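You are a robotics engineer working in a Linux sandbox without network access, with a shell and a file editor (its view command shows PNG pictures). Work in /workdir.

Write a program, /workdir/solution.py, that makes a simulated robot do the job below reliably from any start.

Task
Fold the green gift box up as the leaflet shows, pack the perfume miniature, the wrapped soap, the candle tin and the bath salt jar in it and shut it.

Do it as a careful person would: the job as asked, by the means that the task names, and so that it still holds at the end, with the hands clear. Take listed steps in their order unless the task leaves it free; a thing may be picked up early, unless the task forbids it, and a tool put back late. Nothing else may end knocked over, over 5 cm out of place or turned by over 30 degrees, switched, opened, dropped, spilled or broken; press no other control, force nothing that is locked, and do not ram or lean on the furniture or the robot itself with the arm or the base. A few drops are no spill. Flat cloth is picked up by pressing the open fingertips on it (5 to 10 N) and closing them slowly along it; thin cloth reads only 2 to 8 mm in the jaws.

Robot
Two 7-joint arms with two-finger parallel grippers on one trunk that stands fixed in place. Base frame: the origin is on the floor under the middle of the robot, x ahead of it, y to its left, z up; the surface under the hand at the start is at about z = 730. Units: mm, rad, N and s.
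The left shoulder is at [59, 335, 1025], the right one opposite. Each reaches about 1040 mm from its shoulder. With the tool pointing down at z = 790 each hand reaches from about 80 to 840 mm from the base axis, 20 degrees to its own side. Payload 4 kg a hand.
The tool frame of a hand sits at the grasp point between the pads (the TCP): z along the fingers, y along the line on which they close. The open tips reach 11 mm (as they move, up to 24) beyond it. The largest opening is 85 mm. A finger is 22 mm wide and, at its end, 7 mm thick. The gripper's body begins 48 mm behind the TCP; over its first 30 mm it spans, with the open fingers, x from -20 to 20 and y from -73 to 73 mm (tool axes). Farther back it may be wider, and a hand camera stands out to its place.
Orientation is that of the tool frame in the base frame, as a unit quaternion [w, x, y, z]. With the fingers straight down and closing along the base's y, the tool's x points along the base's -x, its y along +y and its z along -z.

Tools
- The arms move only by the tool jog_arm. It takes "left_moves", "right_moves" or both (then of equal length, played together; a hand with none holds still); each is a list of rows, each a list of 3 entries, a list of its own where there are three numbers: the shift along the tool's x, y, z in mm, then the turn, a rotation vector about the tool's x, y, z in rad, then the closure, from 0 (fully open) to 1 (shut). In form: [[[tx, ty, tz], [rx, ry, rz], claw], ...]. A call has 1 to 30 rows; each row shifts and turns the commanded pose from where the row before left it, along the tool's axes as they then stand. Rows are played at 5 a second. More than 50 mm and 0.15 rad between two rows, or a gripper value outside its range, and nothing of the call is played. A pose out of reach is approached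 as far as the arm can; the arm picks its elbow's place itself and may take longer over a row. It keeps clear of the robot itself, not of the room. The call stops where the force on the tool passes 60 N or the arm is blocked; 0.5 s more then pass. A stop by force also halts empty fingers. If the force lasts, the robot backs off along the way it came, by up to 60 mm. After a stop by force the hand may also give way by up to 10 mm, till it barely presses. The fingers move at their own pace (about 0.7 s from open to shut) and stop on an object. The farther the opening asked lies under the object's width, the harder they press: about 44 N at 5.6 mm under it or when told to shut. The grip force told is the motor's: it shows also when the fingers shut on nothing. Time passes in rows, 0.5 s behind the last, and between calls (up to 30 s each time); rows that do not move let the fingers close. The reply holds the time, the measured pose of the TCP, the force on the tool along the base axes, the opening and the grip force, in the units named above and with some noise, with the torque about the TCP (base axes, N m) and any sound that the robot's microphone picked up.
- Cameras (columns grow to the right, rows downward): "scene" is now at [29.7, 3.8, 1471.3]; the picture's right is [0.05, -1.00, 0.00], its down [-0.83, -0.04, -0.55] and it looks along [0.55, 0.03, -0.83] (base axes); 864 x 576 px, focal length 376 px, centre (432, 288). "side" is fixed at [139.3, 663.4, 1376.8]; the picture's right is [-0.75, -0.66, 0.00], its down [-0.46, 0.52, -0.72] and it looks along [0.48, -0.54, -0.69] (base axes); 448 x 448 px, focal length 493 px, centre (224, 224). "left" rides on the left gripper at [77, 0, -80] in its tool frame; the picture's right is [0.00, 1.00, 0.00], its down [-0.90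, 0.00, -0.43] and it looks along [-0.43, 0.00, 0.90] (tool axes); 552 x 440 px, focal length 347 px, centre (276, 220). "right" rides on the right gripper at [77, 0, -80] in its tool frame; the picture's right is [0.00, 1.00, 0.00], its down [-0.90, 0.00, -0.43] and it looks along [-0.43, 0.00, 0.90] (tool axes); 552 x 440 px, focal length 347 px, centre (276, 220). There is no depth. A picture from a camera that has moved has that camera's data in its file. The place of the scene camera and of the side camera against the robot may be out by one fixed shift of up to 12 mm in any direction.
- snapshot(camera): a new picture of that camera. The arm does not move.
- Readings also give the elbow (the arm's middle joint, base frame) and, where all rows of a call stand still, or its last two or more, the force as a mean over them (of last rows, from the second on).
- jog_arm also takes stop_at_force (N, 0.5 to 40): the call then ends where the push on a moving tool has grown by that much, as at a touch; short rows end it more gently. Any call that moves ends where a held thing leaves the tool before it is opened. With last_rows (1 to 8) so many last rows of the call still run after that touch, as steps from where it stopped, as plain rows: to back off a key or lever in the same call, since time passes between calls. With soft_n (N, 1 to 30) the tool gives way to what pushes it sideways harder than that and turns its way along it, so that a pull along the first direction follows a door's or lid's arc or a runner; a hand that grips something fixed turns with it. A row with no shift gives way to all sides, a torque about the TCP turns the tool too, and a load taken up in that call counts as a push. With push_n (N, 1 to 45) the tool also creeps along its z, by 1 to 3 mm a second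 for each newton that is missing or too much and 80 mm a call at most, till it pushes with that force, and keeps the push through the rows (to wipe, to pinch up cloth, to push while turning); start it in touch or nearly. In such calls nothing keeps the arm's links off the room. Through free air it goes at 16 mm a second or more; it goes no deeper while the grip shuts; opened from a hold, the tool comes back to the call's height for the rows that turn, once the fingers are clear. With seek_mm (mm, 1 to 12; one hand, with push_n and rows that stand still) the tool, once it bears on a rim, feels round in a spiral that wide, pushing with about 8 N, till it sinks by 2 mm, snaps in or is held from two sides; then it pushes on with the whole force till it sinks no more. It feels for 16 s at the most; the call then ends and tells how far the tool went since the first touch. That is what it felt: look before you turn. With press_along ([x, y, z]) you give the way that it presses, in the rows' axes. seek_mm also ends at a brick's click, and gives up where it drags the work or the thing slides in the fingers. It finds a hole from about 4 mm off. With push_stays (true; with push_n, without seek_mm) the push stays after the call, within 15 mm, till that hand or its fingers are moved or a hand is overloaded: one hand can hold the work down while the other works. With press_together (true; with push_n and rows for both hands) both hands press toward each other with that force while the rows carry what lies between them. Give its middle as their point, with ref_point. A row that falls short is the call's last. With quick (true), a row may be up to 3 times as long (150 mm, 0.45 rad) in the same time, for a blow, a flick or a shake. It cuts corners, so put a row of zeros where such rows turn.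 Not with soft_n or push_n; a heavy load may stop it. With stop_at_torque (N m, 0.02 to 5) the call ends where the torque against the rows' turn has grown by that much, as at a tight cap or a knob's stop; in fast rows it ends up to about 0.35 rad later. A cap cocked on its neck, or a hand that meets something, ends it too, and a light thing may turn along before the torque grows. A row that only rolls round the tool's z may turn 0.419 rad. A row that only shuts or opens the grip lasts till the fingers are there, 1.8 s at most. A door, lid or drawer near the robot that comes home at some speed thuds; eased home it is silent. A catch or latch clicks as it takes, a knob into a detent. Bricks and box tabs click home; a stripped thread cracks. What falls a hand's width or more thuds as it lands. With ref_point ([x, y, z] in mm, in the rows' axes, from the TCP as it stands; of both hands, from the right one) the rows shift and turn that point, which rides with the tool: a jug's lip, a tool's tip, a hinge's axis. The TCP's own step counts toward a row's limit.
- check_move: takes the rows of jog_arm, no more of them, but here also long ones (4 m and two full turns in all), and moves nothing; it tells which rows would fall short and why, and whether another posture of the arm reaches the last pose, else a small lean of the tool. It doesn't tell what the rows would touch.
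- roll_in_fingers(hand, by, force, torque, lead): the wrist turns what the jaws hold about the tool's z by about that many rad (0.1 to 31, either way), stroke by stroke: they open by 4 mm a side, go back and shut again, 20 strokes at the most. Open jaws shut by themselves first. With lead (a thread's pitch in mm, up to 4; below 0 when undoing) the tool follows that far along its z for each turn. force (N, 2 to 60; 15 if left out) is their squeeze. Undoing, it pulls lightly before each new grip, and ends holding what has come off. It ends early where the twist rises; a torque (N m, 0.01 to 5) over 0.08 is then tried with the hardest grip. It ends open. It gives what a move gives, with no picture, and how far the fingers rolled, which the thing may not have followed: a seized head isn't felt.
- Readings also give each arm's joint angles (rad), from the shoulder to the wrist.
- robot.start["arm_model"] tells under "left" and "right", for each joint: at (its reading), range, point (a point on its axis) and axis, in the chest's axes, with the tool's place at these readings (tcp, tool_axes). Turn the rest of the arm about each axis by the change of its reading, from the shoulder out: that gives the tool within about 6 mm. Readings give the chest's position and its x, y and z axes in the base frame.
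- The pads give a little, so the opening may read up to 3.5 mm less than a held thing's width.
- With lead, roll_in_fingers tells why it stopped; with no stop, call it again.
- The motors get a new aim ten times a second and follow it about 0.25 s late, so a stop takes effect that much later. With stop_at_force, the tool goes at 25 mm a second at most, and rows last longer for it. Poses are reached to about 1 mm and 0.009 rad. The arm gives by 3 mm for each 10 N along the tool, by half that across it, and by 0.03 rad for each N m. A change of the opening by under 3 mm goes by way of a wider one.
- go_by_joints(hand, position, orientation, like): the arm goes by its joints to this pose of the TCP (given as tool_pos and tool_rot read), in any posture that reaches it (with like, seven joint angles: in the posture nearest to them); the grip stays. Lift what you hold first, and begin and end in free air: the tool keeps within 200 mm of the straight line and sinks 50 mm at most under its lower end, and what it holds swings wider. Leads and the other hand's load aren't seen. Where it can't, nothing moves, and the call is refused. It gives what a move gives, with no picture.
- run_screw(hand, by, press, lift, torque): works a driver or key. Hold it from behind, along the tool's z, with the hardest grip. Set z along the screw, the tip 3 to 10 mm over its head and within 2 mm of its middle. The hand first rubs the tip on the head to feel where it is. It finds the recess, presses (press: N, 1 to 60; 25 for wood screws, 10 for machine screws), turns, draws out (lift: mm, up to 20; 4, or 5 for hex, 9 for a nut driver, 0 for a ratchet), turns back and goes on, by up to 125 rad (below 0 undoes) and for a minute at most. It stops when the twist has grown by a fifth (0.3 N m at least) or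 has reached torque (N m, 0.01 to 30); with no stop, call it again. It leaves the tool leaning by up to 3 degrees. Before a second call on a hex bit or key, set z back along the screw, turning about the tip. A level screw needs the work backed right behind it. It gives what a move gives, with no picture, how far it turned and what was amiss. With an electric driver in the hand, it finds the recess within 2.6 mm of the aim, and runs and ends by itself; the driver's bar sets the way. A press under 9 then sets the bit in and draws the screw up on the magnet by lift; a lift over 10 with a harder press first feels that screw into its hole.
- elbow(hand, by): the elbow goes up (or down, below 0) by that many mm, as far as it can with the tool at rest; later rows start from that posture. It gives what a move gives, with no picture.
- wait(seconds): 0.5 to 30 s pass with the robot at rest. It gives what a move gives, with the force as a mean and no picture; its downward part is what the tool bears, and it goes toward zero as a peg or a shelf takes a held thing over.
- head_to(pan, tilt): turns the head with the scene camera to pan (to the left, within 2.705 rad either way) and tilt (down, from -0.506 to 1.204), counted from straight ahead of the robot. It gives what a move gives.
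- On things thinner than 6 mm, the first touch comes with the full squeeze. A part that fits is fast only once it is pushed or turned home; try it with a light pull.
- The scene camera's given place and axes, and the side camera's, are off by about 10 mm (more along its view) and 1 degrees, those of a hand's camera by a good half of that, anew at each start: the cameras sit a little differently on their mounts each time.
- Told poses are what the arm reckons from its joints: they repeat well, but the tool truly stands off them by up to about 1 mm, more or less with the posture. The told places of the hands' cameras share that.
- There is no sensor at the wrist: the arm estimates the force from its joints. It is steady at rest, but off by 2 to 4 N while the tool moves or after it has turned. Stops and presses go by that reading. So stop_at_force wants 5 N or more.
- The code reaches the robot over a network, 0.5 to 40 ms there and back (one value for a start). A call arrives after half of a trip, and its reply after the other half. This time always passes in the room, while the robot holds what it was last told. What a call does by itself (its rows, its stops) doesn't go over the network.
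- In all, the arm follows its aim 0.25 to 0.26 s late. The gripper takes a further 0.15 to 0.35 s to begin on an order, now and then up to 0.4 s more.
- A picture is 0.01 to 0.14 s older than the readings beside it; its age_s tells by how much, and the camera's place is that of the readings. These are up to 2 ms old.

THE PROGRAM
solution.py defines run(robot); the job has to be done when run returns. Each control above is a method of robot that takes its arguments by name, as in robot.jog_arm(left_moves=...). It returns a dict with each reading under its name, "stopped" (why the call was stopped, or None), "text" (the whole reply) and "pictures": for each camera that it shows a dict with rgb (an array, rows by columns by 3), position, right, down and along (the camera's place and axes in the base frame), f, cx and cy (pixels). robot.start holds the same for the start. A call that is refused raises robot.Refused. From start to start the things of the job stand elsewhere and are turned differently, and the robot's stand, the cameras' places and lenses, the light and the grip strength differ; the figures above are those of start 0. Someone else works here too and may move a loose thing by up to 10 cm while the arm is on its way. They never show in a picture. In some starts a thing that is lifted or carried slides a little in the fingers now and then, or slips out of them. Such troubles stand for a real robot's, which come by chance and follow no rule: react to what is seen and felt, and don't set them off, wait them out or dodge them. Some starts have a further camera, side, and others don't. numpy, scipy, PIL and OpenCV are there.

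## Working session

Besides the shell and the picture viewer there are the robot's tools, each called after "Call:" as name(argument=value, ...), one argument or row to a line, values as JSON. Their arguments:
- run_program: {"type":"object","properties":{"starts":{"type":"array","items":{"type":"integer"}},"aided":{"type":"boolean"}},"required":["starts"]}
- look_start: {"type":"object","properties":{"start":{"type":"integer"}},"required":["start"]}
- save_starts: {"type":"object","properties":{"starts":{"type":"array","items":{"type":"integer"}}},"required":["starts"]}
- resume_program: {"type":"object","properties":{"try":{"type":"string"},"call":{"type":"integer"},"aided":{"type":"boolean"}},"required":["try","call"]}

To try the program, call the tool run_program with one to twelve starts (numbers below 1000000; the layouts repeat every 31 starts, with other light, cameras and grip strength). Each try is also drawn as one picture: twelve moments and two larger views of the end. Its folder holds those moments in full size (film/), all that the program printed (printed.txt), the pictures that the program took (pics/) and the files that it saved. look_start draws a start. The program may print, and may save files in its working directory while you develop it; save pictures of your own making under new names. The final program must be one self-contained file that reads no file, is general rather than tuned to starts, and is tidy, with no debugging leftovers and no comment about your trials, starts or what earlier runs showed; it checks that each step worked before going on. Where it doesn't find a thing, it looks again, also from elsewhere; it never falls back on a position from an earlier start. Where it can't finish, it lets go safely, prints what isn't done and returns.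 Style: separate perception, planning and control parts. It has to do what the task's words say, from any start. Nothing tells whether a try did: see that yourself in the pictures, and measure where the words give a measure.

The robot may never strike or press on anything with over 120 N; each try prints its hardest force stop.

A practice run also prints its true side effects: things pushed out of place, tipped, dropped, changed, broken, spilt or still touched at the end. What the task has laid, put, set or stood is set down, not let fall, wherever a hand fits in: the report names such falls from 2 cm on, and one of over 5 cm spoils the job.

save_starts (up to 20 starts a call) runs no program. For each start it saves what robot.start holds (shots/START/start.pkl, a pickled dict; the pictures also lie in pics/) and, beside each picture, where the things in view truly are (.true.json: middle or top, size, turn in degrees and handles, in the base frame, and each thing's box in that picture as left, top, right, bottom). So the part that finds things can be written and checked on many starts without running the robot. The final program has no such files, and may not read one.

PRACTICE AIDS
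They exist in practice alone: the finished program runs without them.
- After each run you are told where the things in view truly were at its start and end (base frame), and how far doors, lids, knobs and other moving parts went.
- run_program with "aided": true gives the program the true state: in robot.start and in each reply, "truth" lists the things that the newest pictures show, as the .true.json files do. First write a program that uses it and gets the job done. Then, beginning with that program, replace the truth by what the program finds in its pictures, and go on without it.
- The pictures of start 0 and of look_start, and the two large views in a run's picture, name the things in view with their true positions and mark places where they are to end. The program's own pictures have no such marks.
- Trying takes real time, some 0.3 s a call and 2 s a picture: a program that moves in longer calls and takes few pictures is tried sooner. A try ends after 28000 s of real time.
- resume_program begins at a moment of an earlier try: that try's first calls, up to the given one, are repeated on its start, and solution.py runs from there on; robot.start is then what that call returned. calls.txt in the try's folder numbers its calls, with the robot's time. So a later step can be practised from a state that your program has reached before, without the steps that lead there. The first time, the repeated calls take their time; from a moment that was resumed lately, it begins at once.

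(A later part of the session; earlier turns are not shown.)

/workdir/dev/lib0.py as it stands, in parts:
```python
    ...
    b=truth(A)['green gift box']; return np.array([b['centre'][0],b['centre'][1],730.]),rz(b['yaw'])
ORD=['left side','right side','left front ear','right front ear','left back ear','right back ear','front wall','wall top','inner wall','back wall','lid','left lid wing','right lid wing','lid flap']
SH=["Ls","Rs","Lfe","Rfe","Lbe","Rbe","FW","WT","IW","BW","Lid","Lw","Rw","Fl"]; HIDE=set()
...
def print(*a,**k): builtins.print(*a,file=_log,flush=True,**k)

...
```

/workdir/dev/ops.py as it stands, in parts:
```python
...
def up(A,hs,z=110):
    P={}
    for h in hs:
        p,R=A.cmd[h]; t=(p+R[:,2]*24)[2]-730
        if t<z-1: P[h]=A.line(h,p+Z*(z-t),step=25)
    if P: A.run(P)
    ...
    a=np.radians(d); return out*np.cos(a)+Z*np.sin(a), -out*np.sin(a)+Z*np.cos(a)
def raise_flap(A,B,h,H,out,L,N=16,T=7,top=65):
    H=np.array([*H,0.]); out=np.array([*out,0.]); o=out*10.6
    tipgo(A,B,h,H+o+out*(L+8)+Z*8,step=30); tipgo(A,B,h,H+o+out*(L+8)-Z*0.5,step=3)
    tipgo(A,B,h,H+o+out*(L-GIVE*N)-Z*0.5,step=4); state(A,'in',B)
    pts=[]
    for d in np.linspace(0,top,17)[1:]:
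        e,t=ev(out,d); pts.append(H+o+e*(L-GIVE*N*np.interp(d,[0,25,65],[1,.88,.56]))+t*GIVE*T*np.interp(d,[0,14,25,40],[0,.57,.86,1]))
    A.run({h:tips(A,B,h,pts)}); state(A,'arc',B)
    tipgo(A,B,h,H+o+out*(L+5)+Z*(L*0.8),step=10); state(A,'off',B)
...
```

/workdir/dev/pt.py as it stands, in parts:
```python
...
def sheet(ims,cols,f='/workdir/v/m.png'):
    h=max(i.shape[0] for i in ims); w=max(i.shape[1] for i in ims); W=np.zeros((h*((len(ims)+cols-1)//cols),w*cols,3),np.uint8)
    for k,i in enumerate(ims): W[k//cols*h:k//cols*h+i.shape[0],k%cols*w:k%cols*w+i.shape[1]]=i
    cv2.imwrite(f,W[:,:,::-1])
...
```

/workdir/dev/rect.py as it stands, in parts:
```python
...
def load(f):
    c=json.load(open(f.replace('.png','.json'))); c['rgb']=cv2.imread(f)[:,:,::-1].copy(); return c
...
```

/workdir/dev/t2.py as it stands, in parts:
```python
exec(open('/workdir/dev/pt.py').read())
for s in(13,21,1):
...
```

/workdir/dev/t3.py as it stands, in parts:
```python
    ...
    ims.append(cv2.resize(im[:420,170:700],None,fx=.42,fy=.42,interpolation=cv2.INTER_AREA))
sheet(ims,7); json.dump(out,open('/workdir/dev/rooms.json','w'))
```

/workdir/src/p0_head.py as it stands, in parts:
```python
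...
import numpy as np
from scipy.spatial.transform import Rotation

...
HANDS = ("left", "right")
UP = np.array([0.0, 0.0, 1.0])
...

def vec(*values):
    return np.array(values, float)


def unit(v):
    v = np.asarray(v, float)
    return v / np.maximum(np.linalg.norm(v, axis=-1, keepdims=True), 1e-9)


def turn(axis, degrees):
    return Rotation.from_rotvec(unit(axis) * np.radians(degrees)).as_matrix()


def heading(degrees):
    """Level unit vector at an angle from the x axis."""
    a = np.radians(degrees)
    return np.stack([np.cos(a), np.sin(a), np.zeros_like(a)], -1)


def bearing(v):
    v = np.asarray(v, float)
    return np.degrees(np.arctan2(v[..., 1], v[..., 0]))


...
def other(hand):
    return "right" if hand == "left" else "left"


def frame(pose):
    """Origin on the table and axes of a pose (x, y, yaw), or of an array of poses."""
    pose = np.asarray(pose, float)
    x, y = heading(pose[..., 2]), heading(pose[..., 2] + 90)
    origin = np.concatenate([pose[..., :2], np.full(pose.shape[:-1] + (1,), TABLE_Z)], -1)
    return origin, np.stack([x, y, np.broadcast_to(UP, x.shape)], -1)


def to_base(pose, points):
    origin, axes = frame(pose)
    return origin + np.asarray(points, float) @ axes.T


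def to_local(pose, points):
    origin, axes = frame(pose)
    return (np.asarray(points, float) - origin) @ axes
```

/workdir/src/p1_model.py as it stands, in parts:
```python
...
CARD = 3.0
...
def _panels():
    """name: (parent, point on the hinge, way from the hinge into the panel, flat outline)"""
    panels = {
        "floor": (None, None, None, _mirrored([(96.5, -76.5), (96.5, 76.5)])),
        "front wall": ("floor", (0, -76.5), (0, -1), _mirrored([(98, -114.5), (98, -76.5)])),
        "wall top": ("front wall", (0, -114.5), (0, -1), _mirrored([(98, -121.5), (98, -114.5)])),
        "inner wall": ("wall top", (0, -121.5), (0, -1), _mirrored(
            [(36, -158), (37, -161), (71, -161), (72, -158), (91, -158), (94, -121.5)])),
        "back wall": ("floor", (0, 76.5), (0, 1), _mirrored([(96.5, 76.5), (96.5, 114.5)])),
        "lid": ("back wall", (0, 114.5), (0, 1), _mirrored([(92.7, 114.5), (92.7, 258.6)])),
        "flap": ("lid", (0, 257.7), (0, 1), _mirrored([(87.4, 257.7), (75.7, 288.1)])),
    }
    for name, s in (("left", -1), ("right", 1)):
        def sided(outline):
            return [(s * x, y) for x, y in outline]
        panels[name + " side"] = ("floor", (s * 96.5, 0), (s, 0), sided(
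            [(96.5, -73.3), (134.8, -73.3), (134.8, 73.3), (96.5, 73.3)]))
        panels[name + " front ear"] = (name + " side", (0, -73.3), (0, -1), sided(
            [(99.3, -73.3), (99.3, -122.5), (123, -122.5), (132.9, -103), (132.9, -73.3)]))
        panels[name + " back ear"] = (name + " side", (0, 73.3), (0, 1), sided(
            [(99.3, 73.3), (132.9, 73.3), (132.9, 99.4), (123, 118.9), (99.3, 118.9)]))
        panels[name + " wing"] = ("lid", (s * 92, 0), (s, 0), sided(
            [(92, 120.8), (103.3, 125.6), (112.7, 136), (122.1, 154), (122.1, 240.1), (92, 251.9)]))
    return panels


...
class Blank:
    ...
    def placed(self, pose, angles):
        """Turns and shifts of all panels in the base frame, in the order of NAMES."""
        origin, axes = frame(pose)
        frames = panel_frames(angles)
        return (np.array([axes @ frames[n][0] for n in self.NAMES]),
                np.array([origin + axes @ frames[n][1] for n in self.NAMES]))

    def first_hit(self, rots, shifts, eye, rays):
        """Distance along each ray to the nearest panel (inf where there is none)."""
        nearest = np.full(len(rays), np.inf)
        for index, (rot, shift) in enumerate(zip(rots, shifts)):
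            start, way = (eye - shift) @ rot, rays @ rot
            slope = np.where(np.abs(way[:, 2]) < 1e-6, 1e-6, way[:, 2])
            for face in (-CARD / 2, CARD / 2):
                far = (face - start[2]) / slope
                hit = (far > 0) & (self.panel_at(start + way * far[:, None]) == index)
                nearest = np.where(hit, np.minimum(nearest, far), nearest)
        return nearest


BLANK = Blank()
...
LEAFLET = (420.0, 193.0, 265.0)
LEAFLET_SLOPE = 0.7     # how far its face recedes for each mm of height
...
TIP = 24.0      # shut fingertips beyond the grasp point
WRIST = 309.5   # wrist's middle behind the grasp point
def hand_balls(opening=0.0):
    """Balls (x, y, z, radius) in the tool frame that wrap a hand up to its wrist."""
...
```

```bash
cd /workdir && cat > src/p3_plan.py <<'E'
# ======================================================================================
# Planning. A hand's pose is the place of its shut fingertips and its axes.
# ======================================================================================

SHOULDERS = {"left": vec(59, 335, 1025), "right": vec(59, -335, 1025)}
UPPER_ARM, FOREARM = 420.0, 314.0
IMPOSSIBLE = 50.0
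SHUT_BALLS = hand_balls() - [0, 0, TIP, 0]
OUTER_BALLS = SHUT_BALLS[[0, 2, 5, 7, 12, 18]]


def hand_axes(camera, toward=0.0, lean=0.0):
    """Axes of a hand with its camera to one bearing and its top leaning toward another."""
    upright = np.stack([heading(camera), -heading(camera + 90.0), -UP], 1)
    return turn(heading(toward + 90.0), lean) @ upright


def split_axes(axes):
    """The reverse of hand_axes: the camera's bearing and the lean as a rotation vector."""
    across = np.cross(-UP, axes[:, 2])
    lean = unit(across) * np.arcsin(min(np.linalg.norm(across), 1.0))
    return bearing(Rotation.from_rotvec(-lean).apply(axes[:, 0].copy())), lean


def balls_at(tips, axes, balls=SHUT_BALLS):
    return tips[..., None, :] + np.einsum("...ij,bj->...bi", axes, balls[:, :3])


def wrist_at(tips, axes):
    return tips - axes[..., 2] * (TIP + WRIST)


def hands_gap(tips_a, axes_a, tips_b, axes_b):
    apart = balls_at(tips_a, axes_a)[..., None, :] - balls_at(tips_b, axes_b)[..., None, :, :]
    return (np.linalg.norm(apart, axis=-1) - SHUT_BALLS[:, 3:] - SHUT_BALLS[:, 3]).min((-1, -2))


def forearms_gap(left_wrist, right_wrist):
    """How far apart the forearms are as seen from above; 0 where they cross."""
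    apart = (left_wrist - right_wrist)[..., :2]
    sides = [unit((wrist - SHOULDERS[hand])[..., 1::-1]) * [-1, 1]
             for hand, wrist in zip(HANDS, (left_wrist, right_wrist))]
    return np.hypot(*(np.maximum(np.sum(apart * side, -1), 0) for side in sides))


def excess(value, easy, limit):
    """Cost that grows from 0 at `easy` to 1 at `limit` and leaps beyond."""
    part = np.maximum((value - easy) / (limit - easy), 0)
    return part ** 2 + IMPOSSIBLE * (part > 1)


def posture(hand, tips, axes):
    """Reach (mm), wrist bend and wrist roll (degrees) of an arm with its elbow up."""
    span = wrist_at(tips, axes) - SHOULDERS[hand]
    reach, along = np.linalg.norm(span, axis=-1, keepdims=True), unit(span)
    upper = (UPPER_ARM ** 2 - FOREARM ** 2 + reach ** 2) / (2 * reach)
    rise = np.sqrt(np.maximum(UPPER_ARM ** 2 - upper ** 2, 0))
    forearm = unit(along * (reach - upper) - unit(UP - along * along[..., 2:]) * rise)
    bend = np.degrees(np.arccos(np.clip(np.sum(forearm * axes[..., 2], -1), -1, 1)))
    hinge = np.cross(forearm, axes[..., 2])
    roll = np.degrees(np.arctan2(np.sum(hinge * axes[..., 0], -1), -np.sum(hinge * axes[..., 1], -1)))
    return reach[..., 0], bend, roll


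@dataclass
class Block:
    """Something to keep clear of: a cuboid on the table whose -y face may lean back."""
    pose: np.ndarray
    size: tuple
    slope: float = 0.0

    def gap(self, points):
        x, y, z = np.moveaxis(to_local(self.pose, points), -1, 0)
        before = (self.slope * z - self.size[1] / 2 - y) / np.hypot(1, self.slope)
        outside = np.stack([abs(x) - self.size[0] / 2, np.maximum(before, y - self.size[1] / 2), z - self.size[2]])
        return np.linalg.norm(np.maximum(outside, 0), axis=0) + np.minimum(outside.max(0), 0)

    def corners(self):
        return to_base(self.pose, [(x * self.size[0] / 2, y * self.size[1] / 2, 0) for x in (-1, 1) for y in (-1, 1)])


class Room:
    """The things round the box, and the part of the table that is known to be there."""

    BORNE = vec(*[(x, y, 0) for x in (-90, 90) for y in (-72, 225)])

    def __init__(self):
        self.blocks = {"trunk": Block(vec(0, 0, 0), (260, 500, 900))}
        self.table = np.empty((0, 3))

    def add(self, name, block):
        self.blocks[name] = block
        self.note_table(block.corners())

    def note_table(self, points):
        self.table = np.concatenate([self.table, points])

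    def gap(self, points):
        return np.min([block.gap(points) for block in self.blocks.values()], 0)

    def over_edge(self, points):
        planes = ConvexHull(self.table[:, :2]).equations
        return (points[..., :2] @ planes[:, :2].T + planes[:, 2]).max(-1)

    def strain(self, hand, tips, axes):
        """Cost of a hand's pose: reach, wrist angles and nearness to things."""
        reach, bend, roll = posture(hand, tips, axes)
        gap = (self.gap(balls_at(tips, axes, OUTER_BALLS)) - OUTER_BALLS[:, 3]).min(-1)
        return (excess(reach, 610, 712) + excess(reach, 380, 290) + excess(bend, 42, 18) + excess(bend, 95, 112)
                + excess(abs(roll), 120, 158) + excess(gap, 35, 8))


def spread_out(poses, points):
    """Box-frame points (any shape) at each of many box poses."""
    origins, frames = frame(poses)
    return np.einsum("pij,...j->p...i", frames, points) + origins.reshape(-1, *[1] * (points.ndim - 1), 3)


class Role:
    """The ways in which one hand can play its part: for each, its key poses in the box frame and a cost."""

    def __init__(self, ways, costs=None):
        self.tips = np.array([[tip for tip, _ in way] for way in ways], float)
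        self.axes = np.array([[axes for _, axes in way] for way in ways])
        self.costs = np.zeros(len(ways)) if costs is None else np.array(costs, float)

    def keep(self, which):
        self.tips, self.axes, self.costs = self.tips[which], self.axes[which], self.costs[which]

    def at(self, room, hand, poses):
        """For each box pose and way: the cost, and the wrist's places."""
        tips, axes = spread_out(poses, self.tips), np.einsum("pij,nkjl->pnkil", frame(poses)[1], self.axes)
        return room.strain(hand, tips, axes).max(-1) + self.costs, wrist_at(tips, axes)


def working(tips, cameras, costs=None):
    return Role([[(tip, hand_axes(camera)) for tip in tips] for camera in cameras], costs)


def holding(spots, angles):
    """Pressing on one of the spots at any lean that clears the standing panels."""
    leans = [(0, 0)] + list(itertools.product(range(0, 360, 45), (14, 27)))
    options = list(itertools.product(enumerate(spots), range(0, 360, 45), leans))
    role = Role([[((*spot, CARD + lean / 6), hand_axes(camera, toward, lean))]
                 for (_, spot), camera, (toward, lean) in options],
                [0.15 * rank + lean / 150 for (rank, _), _, (_, lean) in options])
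    edges = to_local((0, 0, 0), BLANK.edges((0, 0, 0), angles)[::3])
    edges = np.concatenate([edges[edges[:, 2] > 12], [(0, 0, -999)]])
    gap = cKDTree(edges).query(balls_at(role.tips[:, 0], role.axes[:, 0]))[0] - SHUT_BALLS[:, 3]
    role.costs += excess(gap.min(1), 16, 4)
    return role


@dataclass
class Stance:
    """Which hand does what in a step: its key poses in the box frame."""
    cost: float
    worker: str
    keys: dict


class Step:
    """One step of the leaflet: what moves, the hinge angles it should leave, and the hands' parts."""

    def __init__(self, name, motion, where, leaves, goal, worker, helper=None):
        self.name, self.motion, self.where, self.leaves, self.goal = name, motion, where, leaves, goal
        self.worker, self.helper = worker, helper
        if helper:
            gap = hands_gap(worker.tips[:, None], worker.axes[:, None], helper.tips, helper.axes).min(-1)
            pairs = excess(gap, 45, 20) + helper.costs
            useful = (pairs < pairs.min(1, keepdims=True) + 0.7).any(0)
            self.pairs = (pairs - helper.costs)[:, useful]
            helper.keep(useful)

    def costs(self, room, poses):
        """Cost by box pose, working hand, worker's way and helper's way."""
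        by_hand = []
        for hand in HANDS:
            cost, wrist = self.worker.at(room, hand, poses)
            cost = cost[:, :, None]
            if self.helper:
                helper_cost, helper_wrist = self.helper.at(room, other(hand), poses)
                wrists = wrist[:, :, None], helper_wrist[:, None]
                gap = forearms_gap(*(wrists if hand == "left" else wrists[::-1])).min(-1)
                cost = cost + helper_cost[:, None] + self.pairs + excess(gap, 170, 115)
            by_hand.append(cost)
        return np.stack(by_hand, 1)

    def stance(self, room, pose):
        costs = self.costs(room, pose[None])[0]
        hand, way, helper_way = np.unravel_index(np.argmin(costs), costs.shape)
        keys = {HANDS[hand]: list(zip(self.worker.tips[way], self.worker.axes[way]))}
        if self.helper:
            keys[HANDS[1 - hand]] = list(zip(self.helper.tips[helper_way], self.helper.axes[helper_way]))
        return Stance(costs.min(), HANDS[hand], keys)


def leaflet_steps():
    """The steps in the leaflet's order."""
    steps, angles, sides = [], {}, (("left", -1), ("right", 1))

    def add(name, motion, where, leaves, goal, worker, spots=None):
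        angles.update(leaves)
        steps.append(Step(name, motion, where, leaves, goal, worker, spots and holding(spots, angles)))

    def add_flap(name, hinge, outward, length, leaves, goal, spots):
        tips = [vec(*hinge, 0) + heading(outward) * out + UP * z for out, z in ((length + 22, 1), (-16, 10))]
        add(name, "raise_flap", (hinge, outward, length), leaves, {name: goal},
            working(tips, (outward, outward + 180), (0, 0.2)), spots)

    for side, s in sides:
        leaves = {side + " side": 89, side + " front ear": -38, side + " back ear": -38}
        add_flap(side + " side", (s * 96.5, 0), 90 - s * 90, 38.5, leaves, (83, 93), [(-s * 5, 0), (-s * 40, 0)])
    for (side, sx), (end, sy) in itertools.product(sides, (("back", 1), ("front", -1))):
        name = f"{side} {end} ear"
        tips = [(sx * 140, sy * 70, 10), (sx * 96, sy * 112, 12), (sx * 68, sy * 52, 16)]
        add(name, "swing_ear", (sx, sy), {name: 92 if sy > 0 else 80}, {name: (85, 112) if sy > 0 else (70, 100)},
            working(tips, (0, 180, 90, 270), (0, 0, 0.2, 0.2)), [(-sx * 5, -sy * 10), (-sx * 40, -sy * 35)])
    add("front wall", "roll_wall", (), {"front wall": 87, "wall top": 88, "inner wall": 60},
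        {"front wall": (78, 98), "wall top": (70, 100), "inner wall": (40, 110)},
        working([(0, -180, 1), (0, -88, 65), (0, -38, 14)], (90, 270)), [(0, 35), (0, 52), (-35, 45), (35, 45)])
    add("tabs", "lock_wall", (), {"front wall": 90, "wall top": 88, "inner wall": 91, "left side": 89,
                                  "right side": 89, "left front ear": 90, "right front ear": 90},
        {"front wall": (85, 96)}, working([(0, -62, 5), (0, -73, 42)], (0, 180)))
    for side, s in sides:
        add_flap(side + " wing", (s * 92, 196), 90 - s * 90, 29.5, {side + " wing": 91}, (86, 104),
                 [(-s * 5, 196), (-s * 40, 196)])
    add_flap("flap", (0, 257.7), 90, 30, {"flap": 52}, (42, 66), [(0, 165), (0, 135)])
    add("goods", "pack", (), {}, {}, working([(x, y, 10) for x in (-42, 42) for y in (-27, 28)], range(0, 360, 90)))
    back = [((0, 300, 1), 0), ((0, 160, 120), 20), ((0, 118, 8), 20), ((0, 82, 25), 16), ((0, 72, 42), 0)]
    front = [((0, -73, 42), 8)] * 3 + [((0, -87, 8), 28), ((0, -72, 45), 3)]
    twists = (0, -15, 15, -30, 30)
    steps.append(Step("lid", "shut_lid", (), {"back wall": 88, "lid": 93, "flap": 86},
                      {"back wall": (82, 96), "lid": (84, 102)},
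                      Role([[(tip, hand_axes(90, 90, lean)) for tip, lean in back]]),
                      Role([[(tip, hand_axes(270 + twist, 270, lean)) for tip, lean in front] for twist in twists],
                           [abs(twist) / 50 for twist in twists])))
    return steps


def pose_costs(room, steps, poses):
    """For each box pose, the cost of doing the steps there."""
    total = np.zeros(len(poses))
    for step in sorted(steps, key=lambda s: len(s.helper.costs) if s.helper else 0):
        alive = total < total.min() + IMPOSSIBLE / 2
        total[~alive] += IMPOSSIBLE
        for chunk in np.array_split(np.flatnonzero(alive), alive.sum() // 200 + 1):
            total[chunk] += step.costs(room, poses[chunk]).reshape(len(chunk), -1).min(1)
    return total


def slide_route(room, pose, angles, steps):
    """Where to slide the box for the steps: (gain, hand, its grip on a standing side, box poses on the way)."""
    ticks = [np.arange(-400, 401, 20.0)] * 2 + [np.arange(-210, 211, 10.0)]
    ticks = [t[(t == 0) | ((t + at > low) & (t + at < high))] + at
             for t, at, low, high in zip(ticks, pose, (280, -200, -999), (720, 420, 999))]
    shape = tuple(map(len, ticks))
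    poses = np.stack(np.meshgrid(*ticks, indexing="ij"), -1).reshape(-1, 3)
    start = np.argmin(np.abs(poses - pose).sum(1))
    outline = to_local(pose, BLANK.edges(pose, angles)[BLANK.is_cut][::5]) * [1, 1, 0]
    gap = room.gap(spread_out(poses, outline)).min(1)
    hazard = excess(gap, 35, min(8, gap[start] - 1)) + excess(room.over_edge(poses), -60, 0)
    index = np.arange(len(poses)).reshape(shape)
    padded = np.pad(index, 1, constant_values=-1)
    links = []
    for move in itertools.product((0, 1, 2), repeat=3):
        ends = padded[tuple(slice(m, m + n) for m, n in zip(move, shape))]
        links.append(np.stack([index, ends])[:, (ends >= 0) & (ends != index)])
    first, second = np.concatenate(links, 1)
    lengths = np.linalg.norm((poses[first] - poses[second]) * [1, 1, 3], axis=1)
    routes = []
    for hand, (side, s), camera in itertools.product(HANDS, (("left", -1), ("right", 1)), (90, 270)):
        if 70 < angles.get(side + " side", 0) < 105:
            grip = working([(s * 96.5, 0, 12)], [camera])
            cost = hazard + grip.at(room, hand, poses)[0][:, 0]
            free = (cost[first] < IMPOSSIBLE) & (cost[second] < IMPOSSIBLE)
            graph = csr_matrix(((lengths * (1 + cost[second]))[free], (first[free], second[free])), (len(poses),) * 2)
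            routes.append((hand, grip, *dijkstra(graph, indices=start, return_predecessors=True)))
    if not routes:
        return 0.0, None, None, []
    effort = np.array([route[2] for route in routes]) / 1200
    borne = room.over_edge(spread_out(poses, room.BORNE)).max(1) < 3
    goals = np.flatnonzero((np.isfinite(effort.min(0)) & borne & (gap > 25)) | (index.ravel() == start))
    totals = pose_costs(room, steps, poses[goals]) + effort.min(0)[goals]
    way = [goals[np.argmin(totals)]]
    hand, grip, _, previous = routes[np.argmin(effort[:, way[0]])]
    while way[-1] != start:
        way.append(previous[way[-1]])
    gain = pose_costs(room, steps, pose[None])[0] - totals.min()
    return gain, hand, (grip.tips[0, 0], grip.axes[0, 0]), poses[way[::-1]]


E
python3 - <<'E'
s=open('/workdir/src/p0_head.py').read()
s=s.replace("from scipy.spatial.transform","from scipy.sparse import csr_matrix\nfrom scipy.sparse.csgraph import dijkstra\nfrom scipy.spatial import ConvexHull, cKDTree\nfrom scipy.spatial.transform")
s=s.replace('''def vec(*values):''','''def vec(*values):''')
open('/workdir/src/p0_head.py','w').write(s)
s=open('/workdir/src/p1_model.py').read()
s=s.replace('''    def first_hit(''','''    def edges(self, pose, angles):
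        rots, shifts = self.placed(pose, angles)
        return np.einsum("nij,nj->ni", rots[self.owner], self.points) + shifts[self.owner]

    def first_hit(''')
open('/workdir/src/p1_model.py','w').write(s)
E
cat > dev/t4.py <<'E'
exec(open('/workdir/dev/pt.py').read())
R=json.load(open('/workdir/dev/rooms.json')); t=time.time(); S=leaflet_steps(); print('steps',time.time()-t,[len(s.helper.costs) if s.helper else 0 for s in S])
if len(sys.argv)<2:
  for r in pickle.load(open('/workdir/runs/042_start13/rec.pkl','rb'))['rec']:
    if r['tag']=='view':
        p,Q=r['meas']; print(r['h'],np.round(posture(r['h'],p+Q[:,2]*24,Q)),np.degrees(r['q']).round())
ims=[]
for s in (map(int,sys.argv[1:]) if len(sys.argv)>1 else range(31)):
    T=R[str(s)]; room=Room(); pose=np.array(T['box'],float); t=time.time()
    room.add('board',Block(np.array(T['board']),(170,200,36))); room.add('leaflet',Block(np.array(T['leaflet']),LEAFLET,LEAFLET_SLOPE)); room.note_table(to_base(pose,room.BORNE))
    c=[x.stance(room,pose).cost for x in S[:2]]; k=int(np.argmin(c))
    gain,hand,grip,way=slide_route(room,pose,S[k].leaves,[x for x in S if x is not S[k]]); e=way[-1]
    st=[x.stance(room,e) for x in S]
    print('%2d first %.1f,%.1f gain %5.1f %s n%2d'%(s,*c,gain,hand[0],len(way)),pose.astype(int),e.astype(int),' '.join('%s%.1f'%(x.worker[0],x.cost) for x in st),'%.0fs'%(time.time()-t),flush=True)
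    im=np.full((225,250,3),255,np.uint8); px=lambda p:np.stack([(650-p[...,1])/5,(1200-p[...,0])/5],-1).astype(np.int32)
    for b in room.blocks.values(): cv2.fillPoly(im,[px(b.corners()[[0,1,3,2]])],(150,120,90))
    cv2.polylines(im,[px(room.table[ConvexHull(room.table[:,:2]).vertices])],True,(0,0,255))
    for p,col in [(q,(220,220,220)) for q in way]+[(pose,(255,0,0)),(e,(0,150,0))]:
        for q in px(BLANK.edges(p,S[k].leaves)[BLANK.is_cut]): cv2.circle(im,tuple(q),0,col)
    cv2.putText(im,str(s),(2,14),0,.5,(0,0,0)); ims.append(im)
sheet(ims,7)
E
python3 dev/t4.py
```

```text
steps 0.44187331199645996 [44, 30, 82, 82, 76, 78, 16, 0, 34, 32, 25, 0, 5]
left [ 661.   80. -104.] [ 11.  53. -44.  53.  34.  85.  87.]
left [654.  70.  -0.] [ 12.  47. -24.  55.  19.  70. -10.]
left [661.  81. 104.] [  16.   47.   -1.   53.    1.   80. -104.]
right [ 660.   69. -104.] [ 36.  48.  14.  54. -13.  69. -97.]
right [651.  58.   0.] [32. 46. -9. 57.  8. 57. -4.]
right [659.  69. 104.] [ 29.  51. -31.  54.  27.  71.  91.]
 0 first 52.9,0.3 gain 207.7 l n13 [542 140  79] [582 280 189] l1.6 r52.8 l55.5 l0.8 r51.7 l1.5 l1.1 l0.0 l52.4 r1.4 r0.8 l0.1 r52.8 1s
 1 first 1.4,0.5 gain 207.9 l n13 [487 192  47] [527 272 167] l2.2 l104.6 r53.0 l0.6 r1.1 l1.5 l0.8 l0.1 r1.4 r0.9 r1.0 l0.3 r2.1 1s
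 2 first 0.9,0.5 gain  58.5 l n17 [658  52 102] [498  -8 252] l0.3 r55.7 l0.4 l0.5 r1.3 r53.5 r1.9 r0.0 l51.7 r0.5 r53.3 l0.0 r105.8 1s
 3 first 51.7,52.3 gain  97.4 l n11 [609  97 -39] [ 669  117 -139] l52.0 r53.1 l53.6 l0.8 r1.2 r1.7 l2.1 l0.0 l58.1 r104.1 r107.4 l0.7 r57.2 1s
 4 first 0.7,1.4 gain 113.9 l n 7 [ 428  234 -113] [ 508  274 -173] l0.6 r1.9 r54.5 l0.3 r0.7 l52.6 l0.6 l0.2 l1.2 r0.7 r0.7 l0.4 r1.6 1s
 5 first 52.5,0.9 gain   0.0 l n 1 [359 200 -92] [359 200 -92] l52.5 r0.9 l0.9 l106.8 r0.5 r0.9 r63.8 r0.0 l0.4 r0.8 l103.5 r0.3 l119.7 1s
 6 first 55.1,1.0 gain 206.2 l n 5 [395 207 -26] [475 187  -6] r1.1 l1.3 l52.9 r0.2 l0.3 r1.2 r0.9 r0.0 r109.4 l2.2 l0.7 l0.5 l1.2 1s
 7 first 0.6,1.3 gain   1.0 l n 3 [ 610   54 -125] [ 630   34 -145] l51.9 r52.5 l53.7 l0.5 r0.4 l0.4 l1.6 l0.0 l57.7 r52.9 r53.5 l0.6 r54.0 1s
 8 first 0.3,0.7 gain   0.0 l n 1 [ 600   75 -109] [ 600   75 -109] l0.3 r0.7 l1.2 l0.3 r0.8 r0.7 r2.5 l0.0 l54.1 r53.0 r58.0 l0.1 r160.5 1s
 9 first 0.3,0.5 gain 267.4 l n10 [568 151 -90] [ 588  171 -180] l1.5 r1.2 r53.8 l0.7 r0.6 l0.9 l0.4 l0.0 r52.5 l1.1 r0.3 l0.0 r1.1 1s
10 first 52.2,1.7 gain   3.8 l n 2 [514 169 -16] [514 149 -16] r51.7 l1.7 l1.4 r0.3 l0.4 r0.9 r1.1 r0.0 l103.4 l104.7 l0.5 l0.2 l1.7 1s
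11 first 1.6,1.1 gain 168.1 l n 4 [513 201  -7] [573 141  13] r0.9 l1.2 l1.0 r0.4 l0.4 r53.8 r1.0 l0.0 r53.5 l1.1 l0.9 l0.0 l0.9 1s
12 first 52.0,52.5 gain 208.8 l n 4 [619  81 -37] [579  21 -37] l52.4 r1.6 l0.4 r0.4 l52.4 r0.3 r52.7 l0.0 l2.1 r56.6 l1.7 l0.2 l53.0 1s
13 first 1.3,54.1 gain 162.3 l n16 [645  67 -10] [ 605  127 -160] l1.5 r1.5 l53.1 l0.5 r0.4 l1.0 l0.8 l0.0 l55.0 l53.7 r1.7 l0.1 r1.3 1s
14 first 0.3,0.5 gain   0.0 l n 1 [ 582  -10 -111] [ 582  -10 -111] l0.3 r0.5 l51.6 l0.2 r0.4 r0.8 r2.1 l0.0 l54.3 r2.0 r107.6 l0.3 r158.9 1s
15 first 51.8,0.7 gain 363.8 l n10 [449 257 -65] [569 117  25] l1.5 l0.9 l0.9 r0.4 l0.3 l2.2 r1.3 l0.0 r1.7 l1.0 l1.4 l0.0 l1.4 1s
16 first 1.6,54.3 gain 340.6 l n 6 [611 226 -41] [631 126 -21] l53.3 l53.4 l0.5 r0.6 l52.4 r52.5 r1.9 l0.0 l105.1 r63.3 l52.1 l0.2 l1.8 1s
17 first 51.6,52.5 gain 104.1 l n17 [ 625   83 -148] [ 625 -117   -8] l57.5 r52.5 l1.1 r52.5 l54.6 r1.2 r0.5 r0.0 r1.6 l53.8 l0.4 r0.2 l1.1 1s
18 first 0.6,1.9 gain 265.5 l n10 [ 613   75 -128] [553 -45 -38] l1.9 r0.7 l0.4 r0.6 r51.8 r0.2 r2.0 r0.0 l52.1 r54.2 l1.2 r0.0 l2.5 1s
19 first 52.6,53.1 gain 165.2 l n17 [603 121 -31] [ 623  141 -191] l52.7 r1.9 r53.3 l51.7 r0.6 l0.6 l0.4 l0.0 r51.8 r1.0 r0.4 l0.1 r1.2 1s
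20 first 1.9,52.5 gain  49.9 l n 2 [616   8 -25] [616 -12 -25] r1.8 r52.3 l0.4 r0.4 l53.6 r0.8 r1.2 r0.0 l53.3 l55.6 l1.1 r0.7 l2.0 1s
21 first 1.3,0.5 gain  52.8 r n11 [603 -65 -56] [ 603  -65 -156] l52.9 l52.1 r52.2 l1.1 r0.5 l0.4 l1.1 r0.0 l59.4 r104.1 r1.3 r0.2 r1.5 1s
22 first 105.0,0.6 gain 419.6 l n14 [383 244 -58] [ 523  264 -188] l0.9 r103.9 r53.2 l0.4 r0.9 l1.7 l0.7 l0.1 r1.6 r0.7 r0.8 l0.3 r1.7 1s
23 first 52.1,1.4 gain 263.9 l n17 [401 235   4] [521 275 164] l1.7 l104.4 r52.7 l0.7 r1.3 l1.7 l0.9 l0.1 r1.1 r1.0 r0.9 l0.3 r2.2 1s
24 first 53.0,53.0 gain  27.9 l n 3 [626 190 -21] [626 150 -21] l53.1 l53.2 l0.5 r0.7 l52.1 r52.7 r52.2 l0.0 l55.4 r64.1 l52.3 l0.1 l1.8 1s
25 first 0.4,0.3 gain  49.5 r n 2 [523   9 -81] [503 -11 -91] l0.4 r1.1 l0.2 l0.5 r0.2 r52.2 l1.4 l0.0 l1.2 r1.1 r56.0 l0.0 r158.4 1s
26 first 1.4,0.7 gain  93.8 l n10 [436 199  41] [376 139 -49] r58.3 r1.0 r59.8 r52.1 r1.7 r0.6 l3.7 r0.0 l1.2 r52.3 l0.6 r0.0 l2.9 1s
27 first 52.7,2.1 gain   0.0 l n 1 [458 185 -18] [458 185 -18] r52.7 l2.1 l52.8 r0.3 l0.5 r0.5 r55.1 r0.0 l53.7 l53.5 l0.6 l0.5 l52.2 1s
28 first 0.3,0.5 gain   0.0 l n 1 [ 552   28 -107] [ 552   28 -107] l0.3 r0.5 l0.7 l0.3 r0.4 r52.7 r1.8 r0.0 l52.6 r1.3 r106.6 l0.0 r158.2 1s
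29 first 1.4,0.7 gain   0.0 l n 1 [502 196 -57] [502 196 -57] l1.4 r0.7 l0.5 l52.3 l1.8 r0.2 l3.5 r0.1 l52.1 r109.7 l54.0 l0.3 l156.2 1s
30 first 52.6,51.9 gain 160.4 l n12 [513 194 -35] [ 513  174 -145] l0.5 r1.4 l1.1 l0.3 r0.4 l1.6 l1.8 l0.3 l51.9 r53.2 r0.9 l0.2 r2.0 1s
```

```bash
cd /workdir && cat > dev/t5.py <<'E'
exec(open('/workdir/dev/pt.py').read())
pose=vec(402,168,-76); room=Room(); room.add('leaflet',Block(vec(848,229,-90),LEAFLET,LEAFLET_SLOPE)); room.add('board',Block(vec(505,-168,75),(170,200,36)))
H=hand_axes; F=frame(pose)[1]
cases={'side R':(((-7,3,7),H(180,180,28)),((80,0,12),H(0))),'side L':(((-82,0,12),H(180)),((6,2,8),H(0,0,28))),
'ear Lb':(((-72,55,10),H(180)),((40,0,6),H(0,0,20))),'ear Rb':(((-42,40,7),H(180,180,25)),((72,57,11),H(0))),'ear Lf':(((-18,38,7),H(116,116,25)),((-72,-57,16),H(0))),
'roll':(((-18,38,7),H(116,116,25)),((-3,-35,40),H(90))),'wingR':(((-5,196,7),H(180,180,28)),((81,196,5),H(0))),'wingL':(((-80,196,7),H(180)),((9,199,8),H(0,-22,28))),
'flap':(((0,250,10),H(90)),((-5,170,8),H(270,287,28))),'flap0':(((0,305,1),H(90)),((-5,170,8),H(270,287,28))),'stop':(((0,83,25),H(90,90,16)),((9,-90,8),H(270,288,30))),'tuck':(((0,72,40),H(90)),((0,-50,35),H(270,270,3)))}
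for k,(l,r) in cases.items():
    P=[(to_base(pose,t),F@a) for t,a in(l,r)]
    print('%-7s'%k,'hands %.0f'%hands_gap(*P[0],*P[1]),'forearms %.0f'%forearms_gap(wrist_at(*P[0]),wrist_at(*P[1])),[ (np.round(posture(h,*p)).tolist(),round(float((room.gap(balls_at(*p,OUTER_BALLS))-OUTER_BALLS[:,3]).min()))) for h,p in zip(HANDS,P)])
S=leaflet_steps()
for s in S:
    if s.helper: print(s.name,s.pairs.min(1).round(2),s.helper.costs.min().round(2),sorted(set((tuple(t[0,:2].astype(int).tolist()),int(round(bearing(-a[0][:,2]))),int(round(np.degrees(np.arccos(-a[0][2,2]))))) for t,a in zip(s.helper.tips,s.helper.axes)))[:9])
E
python3 dev/t5.py
```

```text
side R  hands 29 forearms 307 [([307.0, 27.0, 13.0], 198), ([561.0, 47.0, -126.0], 96)]
side L  hands 30 forearms 304 [([339.0, 19.0, 119.0], 198), ([517.0, 33.0, -76.0], 78)]
ear Lb  hands 53 forearms 284 [([391.0, 25.0, 116.0], 252), ([520.0, 33.0, -92.0], 67)]
ear Rb  hands 51 forearms 333 [([338.0, 26.0, 29.0], 237), ([612.0, 55.0, -123.0], 113)]
ear Lf  hands 26 forearms 83 [([486.0, 53.0, 29.0], 193), ([623.0, 58.0, -140.0], 149)]
roll    hands -19 forearms 140 [([486.0, 53.0, 29.0], 193), ([590.0, 55.0, -44.0], 187)]
wingR   hands 29 forearms 323 [([496.0, 39.0, 60.0], 133), ([728.0, 85.0, -116.0], 110)]
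wingL   hands 30 forearms 308 [([518.0, 41.0, 109.0], 148), ([646.0, 41.0, -92.0], 123)]
flap    hands 21 forearms 132 [([597.0, 53.0, 24.0], 71), ([598.0, 24.0, 123.0], 153)]
flap0   hands 76 forearms 146 [([647.0, 60.0, 22.0], 22), ([598.0, 24.0, 123.0], 153)]
stop    hands 156 forearms 250 [([530.0, 58.0, 22.0], 172), ([401.0, 20.0, 23.0], -5)]
tuck    hands 7 forearms 78 [([446.0, 36.0, 34.0], 230), ([565.0, 48.0, 132.0], 109)]
left side [0.   0.89] 0.18 [((5, 0), 0, 27), ((40, 0), -90, 27), ((40, 0), -45, 14), ((40, 0), -45, 27), ((40, 0), 0, 14), ((40, 0), 0, 27), ((40, 0), 45, 14), ((40, 0), 45, 27), ((40, 0), 90, 27)]
right side [0.   0.89] 0.18 [((-40, 0), -135, 14), ((-40, 0), -135, 27), ((-40, 0), -90, 27), ((-40, 0), 90, 27), ((-40, 0), 135, 14), ((-40, 0), 135, 27), ((-40, 0), 180, 14), ((-40, 0), 180, 27), ((-5, 0), 180, 27)]
left back ear [0. 0. 0. 0.] 0.09 [((5, -10), -90, 14), ((5, -10), -90, 27), ((5, -10), -45, 14), ((5, -10), -45, 27), ((5, -10), 0, 14), ((5, -10), 0, 27), ((40, -35), -180, 0), ((40, -35), -135, 14), ((40, -35), -135, 27)]
left front ear [0. 0. 0. 0.] 0.09 [((5, 10), 0, 14), ((5, 10), 0, 27), ((5, 10), 45, 14), ((5, 10), 45, 27), ((5, 10), 90, 14), ((5, 10), 90, 27), ((40, 35), -180, 0), ((40, 35), -45, 14), ((40, 35), -45, 27)]
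right back ear [0. 0. 0. 0.] 0.09 [((-40, -35), -180, 0), ((-40, -35), -135, 14), ((-40, -35), -135, 27), ((-40, -35), -90, 14), ((-40, -35), -90, 27), ((-40, -35), -45, 14), ((-40, -35), -45, 27), ((-40, -35), 135, 14), ((-40, -35), 135, 27)]
right front ear [0. 0. 0. 0.] 0.09 [((-40, 35), -180, 0), ((-40, 35), -135, 14), ((-40, 35), -135, 27), ((-40, 35), 45, 14), ((-40, 35), 45, 27), ((-40, 35), 90, 14), ((-40, 35), 90, 27), ((-40, 35), 135, 14), ((-40, 35), 135, 27)]
front wall [52.73  0.07] 0.18 [((-35, 45), 90, 27), ((-35, 45), 180, 27), ((0, 35), 90, 27), ((0, 52), 45, 27), ((0, 52), 90, 27), ((0, 52), 135, 27), ((35, 45), 0, 27)]
left wing [ 0.   51.23] 0.18 [((5, 196), 0, 27), ((40, 196), -90, 27), ((40, 196), -45, 14), ((40, 196), -45, 27), ((40, 196), 0, 14), ((40, 196), 0, 27), ((40, 196), 45, 14), ((40, 196), 45, 27), ((40, 196), 90, 27)]
right wing [ 0.   51.23] 0.18 [((-40, 196), -135, 14), ((-40, 196), -135, 27), ((-40, 196), -90, 27), ((-40, 196), 90, 27), ((-40, 196), 135, 14), ((-40, 196), 135, 27), ((-40, 196), 180, 14), ((-40, 196), 180, 27), ((-5, 196), 180, 27)]
flap [ 0.   52.09] 0.18 [((0, 135), -135, 14), ((0, 135), -135, 27), ((0, 135), -90, 14), ((0, 135), -90, 27), ((0, 135), -45, 14), ((0, 135), -45, 27), ((0, 165), -90, 27)]
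lid [0.11] 0.0 [((0, -73), -90, 8)]
```

```bash
cd /workdir && python3 - <<'E'
s=open('src/p3_plan.py').read()
a=s.index('def forearms_gap'); b=s.index('def excess')
s=s[:a]+s[b:]
a=s.index('def posture'); b=s.index('@dataclass\nclass Block')
s=s[:a]+'''def forearm_at(hand, tips, axes):
    """Three points from the wrist toward the elbow, with the elbow up."""
    wrist = tips - axes[..., 2] * (TIP + WRIST)
    span = wrist - SHOULDERS[hand]
    reach, along = np.linalg.norm(span, axis=-1, keepdims=True), unit(span)
    upper = (UPPER_ARM ** 2 - FOREARM ** 2 + reach ** 2) / (2 * reach)
    rise = np.sqrt(np.maximum(UPPER_ARM ** 2 - upper ** 2, 0))
    back = unit(along * (upper - reach) + unit(UP - along * along[..., 2:]) * rise)
    return np.stack([wrist + back * length for length in (0, 95, 190)], -2)


def posture(hand, forearm, axes):
    """Reach (mm), wrist bend and wrist roll (degrees) of an arm."""
    forward = unit(forearm[..., 0, :] - forearm[..., 1, :])
    bend = np.degrees(np.arccos(np.clip(np.sum(forward * axes[..., 2], -1), -1, 1)))
    hinge = np.cross(forward, axes[..., 2])
    roll = np.degrees(np.arctan2(np.sum(hinge * axes[..., 0], -1), -np.sum(hinge * axes[..., 1], -1)))
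    return np.linalg.norm(forearm[..., 0, :] - SHOULDERS[hand], axis=-1), bend, roll


def crowding(left, right):
    """Cost of two forearms that are near each other or crossed."""
    apart = np.min([np.sum((left[..., i, :] - right[..., j, :]) ** 2, -1) for i in range(3) for j in range(3)], 0)
    between = (left - right)[..., 0, :2]
    aside = [np.sum(between * unit((arm[..., 0, :] - SHOULDERS[hand])[..., 1::-1]) * [-1, 1], -1)
             for hand, arm in zip(HANDS, (left, right))]
    return excess(np.sqrt(apart), 165, 112) + excess(np.maximum(*aside), 70, 10)


'''+s[b:]
s=s.replace('''def wrist_at(tips, axes):
    return tips - axes[..., 2] * (TIP + WRIST)


''','')
s=s.replace("reach, bend, roll = posture(hand, tips, axes)","reach, bend, roll = posture(hand, forearm_at(hand, tips, axes), axes)")
s=s.replace("excess(reach, 610, 712) + excess(reach, 380, 290) + excess(bend, 42, 18)","excess(reach, 620, 720) + excess(reach, 370, 280) + excess(bend, 38, 16)")
s=s.replace("+ self.costs, wrist_at(tips, axes)","+ self.costs, forearm_at(hand, tips, axes)").replace("the cost, and the wrist's places","the cost, and the forearm's places")
s=s.replace('''            cost, wrist = self.worker''','''            cost, arm = self.worker''')
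s=s.replace('''                helper_cost, helper_wrist = self.helper.at(room, other(hand), poses)
                wrists = wrist[:, :, None], helper_wrist[:, None]
                gap = forearms_gap(*(wrists if hand == "left" else wrists[::-1])).min(-1)
                cost = cost + helper_cost[:, None] + self.pairs + excess(gap, 170, 115)
''','''                helper_cost, helper_arm = self.helper.at(room, other(hand), poses)
                arms = {hand: arm[:, :, None], other(hand): helper_arm[:, None]}
                cost = cost + helper_cost[:, None] + self.pairs + crowding(**arms).max(-1)
''')
s=s.replace("excess(gap, 45, 20) + helper.costs","excess(gap, 38, 8) + helper.costs")
s=s.replace("useful = (pairs < pairs.min(1, keepdims=True) + 0.7).any(0)","useful = (pairs < 1.3).any(0)")
s=s.replace("leans = [(0, 0)] + list(itertools.product(range(0, 360, 45), (14, 27)))","leans = [(0, 0), *itertools.product(range(0, 360, 45), (14, 27))]")
s=s.replace("[(-s * 5, 0), (-s * 40, 0)]","[(-s * 5, 0), (-s * 30, 0), (-s * 52, 0)]").replace("[(-s * 5, 196), (-s * 40, 196)]","[(-s * 5, 196), (-s * 30, 196), (-s * 52, 196)]")
s=s.replace("[(0, 165), (0, 135)]","[(0, 165), (0, 145), (0, 125)]")
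open('src/p3_plan.py','w').write(s)
s=open('dev/t4.py').read(); a=s.index('if len(sys.argv)<2'); b=s.index('ims=[]'); open('dev/t4.py','w').write(s[:a]+s[b:])
E
python3 dev/t4.py
```

```text
steps 0.5126640796661377 [154, 138, 118, 120, 114, 118, 64, 0, 143, 133, 107, 0, 5]
 0 first 52.8,0.2 gain 207.8 l n16 [542 140  79] [442 140 -71] l1.3 r53.6 l0.5 r0.7 r0.6 r0.3 r0.8 r0.0 l0.4 r52.1 l0.8 r0.1 l1.2 1s
 1 first 0.7,0.3 gain 208.3 l n13 [487 192  47] [507 272 167] l0.6 r51.7 l1.8 l0.3 r0.6 l1.6 l0.6 l0.0 l0.3 r0.3 r1.1 l0.2 r1.4 1s
 2 first 0.7,0.4 gain  57.9 l n17 [658  52 102] [498  -8 252] l0.3 r55.6 l0.3 l0.3 r1.3 r53.2 r1.2 l0.0 l51.5 r0.4 r52.8 l0.0 r104.6 1s
 3 first 1.2,52.0 gain 192.8 l n10 [609  97 -39] [ 649  157 -129] l0.9 r1.8 l52.3 l0.4 r1.3 r1.1 l2.2 l0.0 l56.1 r53.6 r57.4 l0.2 r58.2 1s
 4 first 0.6,1.3 gain  54.6 l n 9 [ 428  234 -113] [ 528  254 -193] l0.6 r51.6 l1.8 l0.3 r0.6 l1.2 l0.5 l0.0 l0.3 r0.3 r0.7 l0.1 r1.3 1s
 5 first 52.1,0.9 gain   0.0 l n 1 [359 200 -92] [359 200 -92] l52.1 r0.9 l0.7 r54.9 r0.5 r0.5 r61.9 r0.0 l0.3 r0.7 l52.0 r0.2 l64.9 1s
 6 first 0.6,0.5 gain 203.5 l n 6 [395 207 -26] [495 187   4] r0.4 l0.4 r2.6 r0.3 l0.2 l1.0 r1.1 l0.0 r53.5 l0.6 l0.8 l0.2 l0.6 1s
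 7 first 0.4,1.3 gain 154.9 l n 4 [ 610   54 -125] [ 630   14 -155] l52.3 l1.4 r53.8 l0.9 r0.4 l0.3 l0.9 l0.0 r55.3 r53.0 r2.2 l0.7 r1.9 1s
 8 first 0.2,0.7 gain   0.0 l n 1 [ 600   75 -109] [ 600   75 -109] l0.2 r0.7 l1.1 l0.2 r0.7 r0.7 r1.8 l0.0 l53.7 r52.6 r57.7 l0.0 r159.7 1s
 9 first 0.2,0.4 gain 264.5 l n10 [568 151 -90] [ 588  171 -180] l1.0 r0.9 l2.2 l0.5 r0.5 l0.7 l0.3 l0.0 r52.0 l0.8 r0.3 l0.0 r0.6 1s
10 first 0.6,0.5 gain   0.0 l n 1 [514 169 -16] [514 169 -16] r0.6 l0.5 l1.2 r0.2 l0.3 r0.8 r1.1 l0.0 r56.2 l1.8 l0.6 l0.1 l1.1 1s
11 first 0.6,0.4 gain   5.0 l n 4 [513 201  -7] [573 141  13] r0.8 l0.8 l0.8 r0.3 l0.3 l1.3 r0.8 l0.0 r52.5 l0.6 l0.6 l0.0 l0.4 1s
12 first 1.2,52.2 gain 208.5 l n 4 [619  81 -37] [579  21 -37] l1.0 r1.3 l0.3 r0.3 l52.2 r0.2 r52.5 l0.0 l1.8 r56.4 l1.3 l0.1 l52.4 1s
13 first 0.9,53.7 gain 156.2 l n15 [645  67 -10] [ 585  127 -150] l0.6 r1.3 l1.6 l0.2 r0.3 l0.5 l0.8 l0.0 l53.9 r52.6 r2.0 l0.0 r1.6 1s
14 first 0.3,0.4 gain   0.0 l n 1 [ 582  -10 -111] [ 582  -10 -111] l0.3 r0.4 l51.4 l0.1 r0.3 r0.6 r1.5 l0.0 l54.1 r1.4 r57.7 l0.2 r157.9 1s
15 first 51.4,0.6 gain 210.8 r n10 [449 257 -65] [ 489  217 -155] l0.2 r0.8 l0.4 l0.3 r0.3 r0.9 l1.1 l0.3 l0.8 l0.8 r0.4 l0.3 r0.7 2s
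16 first 1.1,2.2 gain 236.9 l n 7 [611 226 -41] [651 106 -11] r1.2 l53.4 l0.4 r0.4 l52.4 r53.3 r1.4 l0.1 l59.7 l54.5 l1.0 l0.4 l0.7 1s
17 first 51.3,1.4 gain  52.2 l n 3 [ 625   83 -148] [ 605   43 -158] l51.6 r2.5 l53.1 l0.5 r53.2 l0.4 l0.6 l0.0 r53.8 r52.9 r0.6 l0.2 r0.6 1s
18 first 0.5,1.3 gain 264.7 l n10 [ 613   75 -128] [553 -45 -38] l1.0 r0.5 l0.3 r0.4 r1.2 r0.2 r1.7 r0.0 l51.7 r54.0 l1.0 r0.0 l1.8 1s
19 first 1.5,52.4 gain 212.4 l n16 [603 121 -31] [ 623  141 -181] l52.0 r1.0 r53.9 l1.1 r0.5 l0.5 l0.3 l0.0 r52.4 l0.8 r1.0 l0.1 r0.7 1s
20 first 1.1,52.2 gain   0.0 l n 1 [616   8 -25] [616   8 -25] r1.1 r52.2 l0.4 r0.3 l53.0 r0.8 r0.9 r0.0 l52.8 l54.7 l0.9 l0.5 l1.3 1s
21 first 0.9,0.3 gain 103.6 r n11 [603 -65 -56] [ 603  -65 -156] l52.6 l0.9 r52.0 l0.9 r0.5 l0.2 l1.0 r0.0 r54.2 r57.1 r1.1 r0.1 r1.0 1s
22 first 104.6,0.4 gain 312.5 l n 9 [383 244 -58] [523 124  22] l0.8 l0.3 r0.6 r0.3 l0.2 l0.6 r0.6 l0.0 r1.0 l0.3 l1.2 l0.0 l1.1 2s
23 first 0.7,0.3 gain 107.2 l n 7 [401 235   4] [521 135  24] l0.9 l0.3 r0.5 r0.3 l0.2 l0.5 r0.6 l0.0 r1.1 l0.3 l1.4 l0.0 l1.0 2s
24 first 52.6,52.2 gain 156.0 l n 3 [626 190 -21] [626 150 -21] r1.9 l52.6 l0.4 r0.5 l51.8 r52.4 r1.9 l0.0 l54.7 r63.9 l1.9 l0.0 l1.3 1s
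25 first 0.2,0.3 gain   0.0 l n 1 [523   9 -81] [523   9 -81] l0.2 r0.3 l0.2 l0.4 r0.3 r51.8 l1.2 l0.0 l0.8 r51.7 l54.6 l0.0 l106.4 1s
26 first 0.7,0.4 gain 208.7 l n13 [436 199  41] [436 139 -79] l1.1 r52.8 l0.4 r1.4 r0.7 r0.2 r0.7 r0.0 l0.6 r51.5 l0.9 r0.1 l1.6 1s
27 first 0.4,0.4 gain   0.0 l n 1 [458 185 -18] [458 185 -18] r0.4 l0.4 l52.4 r0.2 l0.1 r0.3 r55.0 r0.0 l3.0 l0.9 l0.5 l0.4 l51.7 1s
28 first 0.3,0.4 gain   0.0 l n 1 [ 552   28 -107] [ 552   28 -107] l0.3 r0.4 l0.6 l0.2 r0.3 r52.6 r1.3 l0.0 l52.4 r1.1 r106.3 l0.0 r107.4 1s
29 first 1.1,0.6 gain   0.0 l n 1 [502 196 -57] [502 196 -57] l1.1 r0.6 l0.3 r0.8 l0.5 r0.1 l2.6 r0.0 l51.5 r109.5 l53.5 l0.2 l104.7 1s
30 first 1.7,0.7 gain 155.3 r n12 [513 194 -35] [ 513  174 -145] l0.3 r1.3 l0.3 l0.3 r0.3 r0.4 l1.4 l0.1 l51.7 r2.3 r0.8 l0.1 r1.3 1s
```

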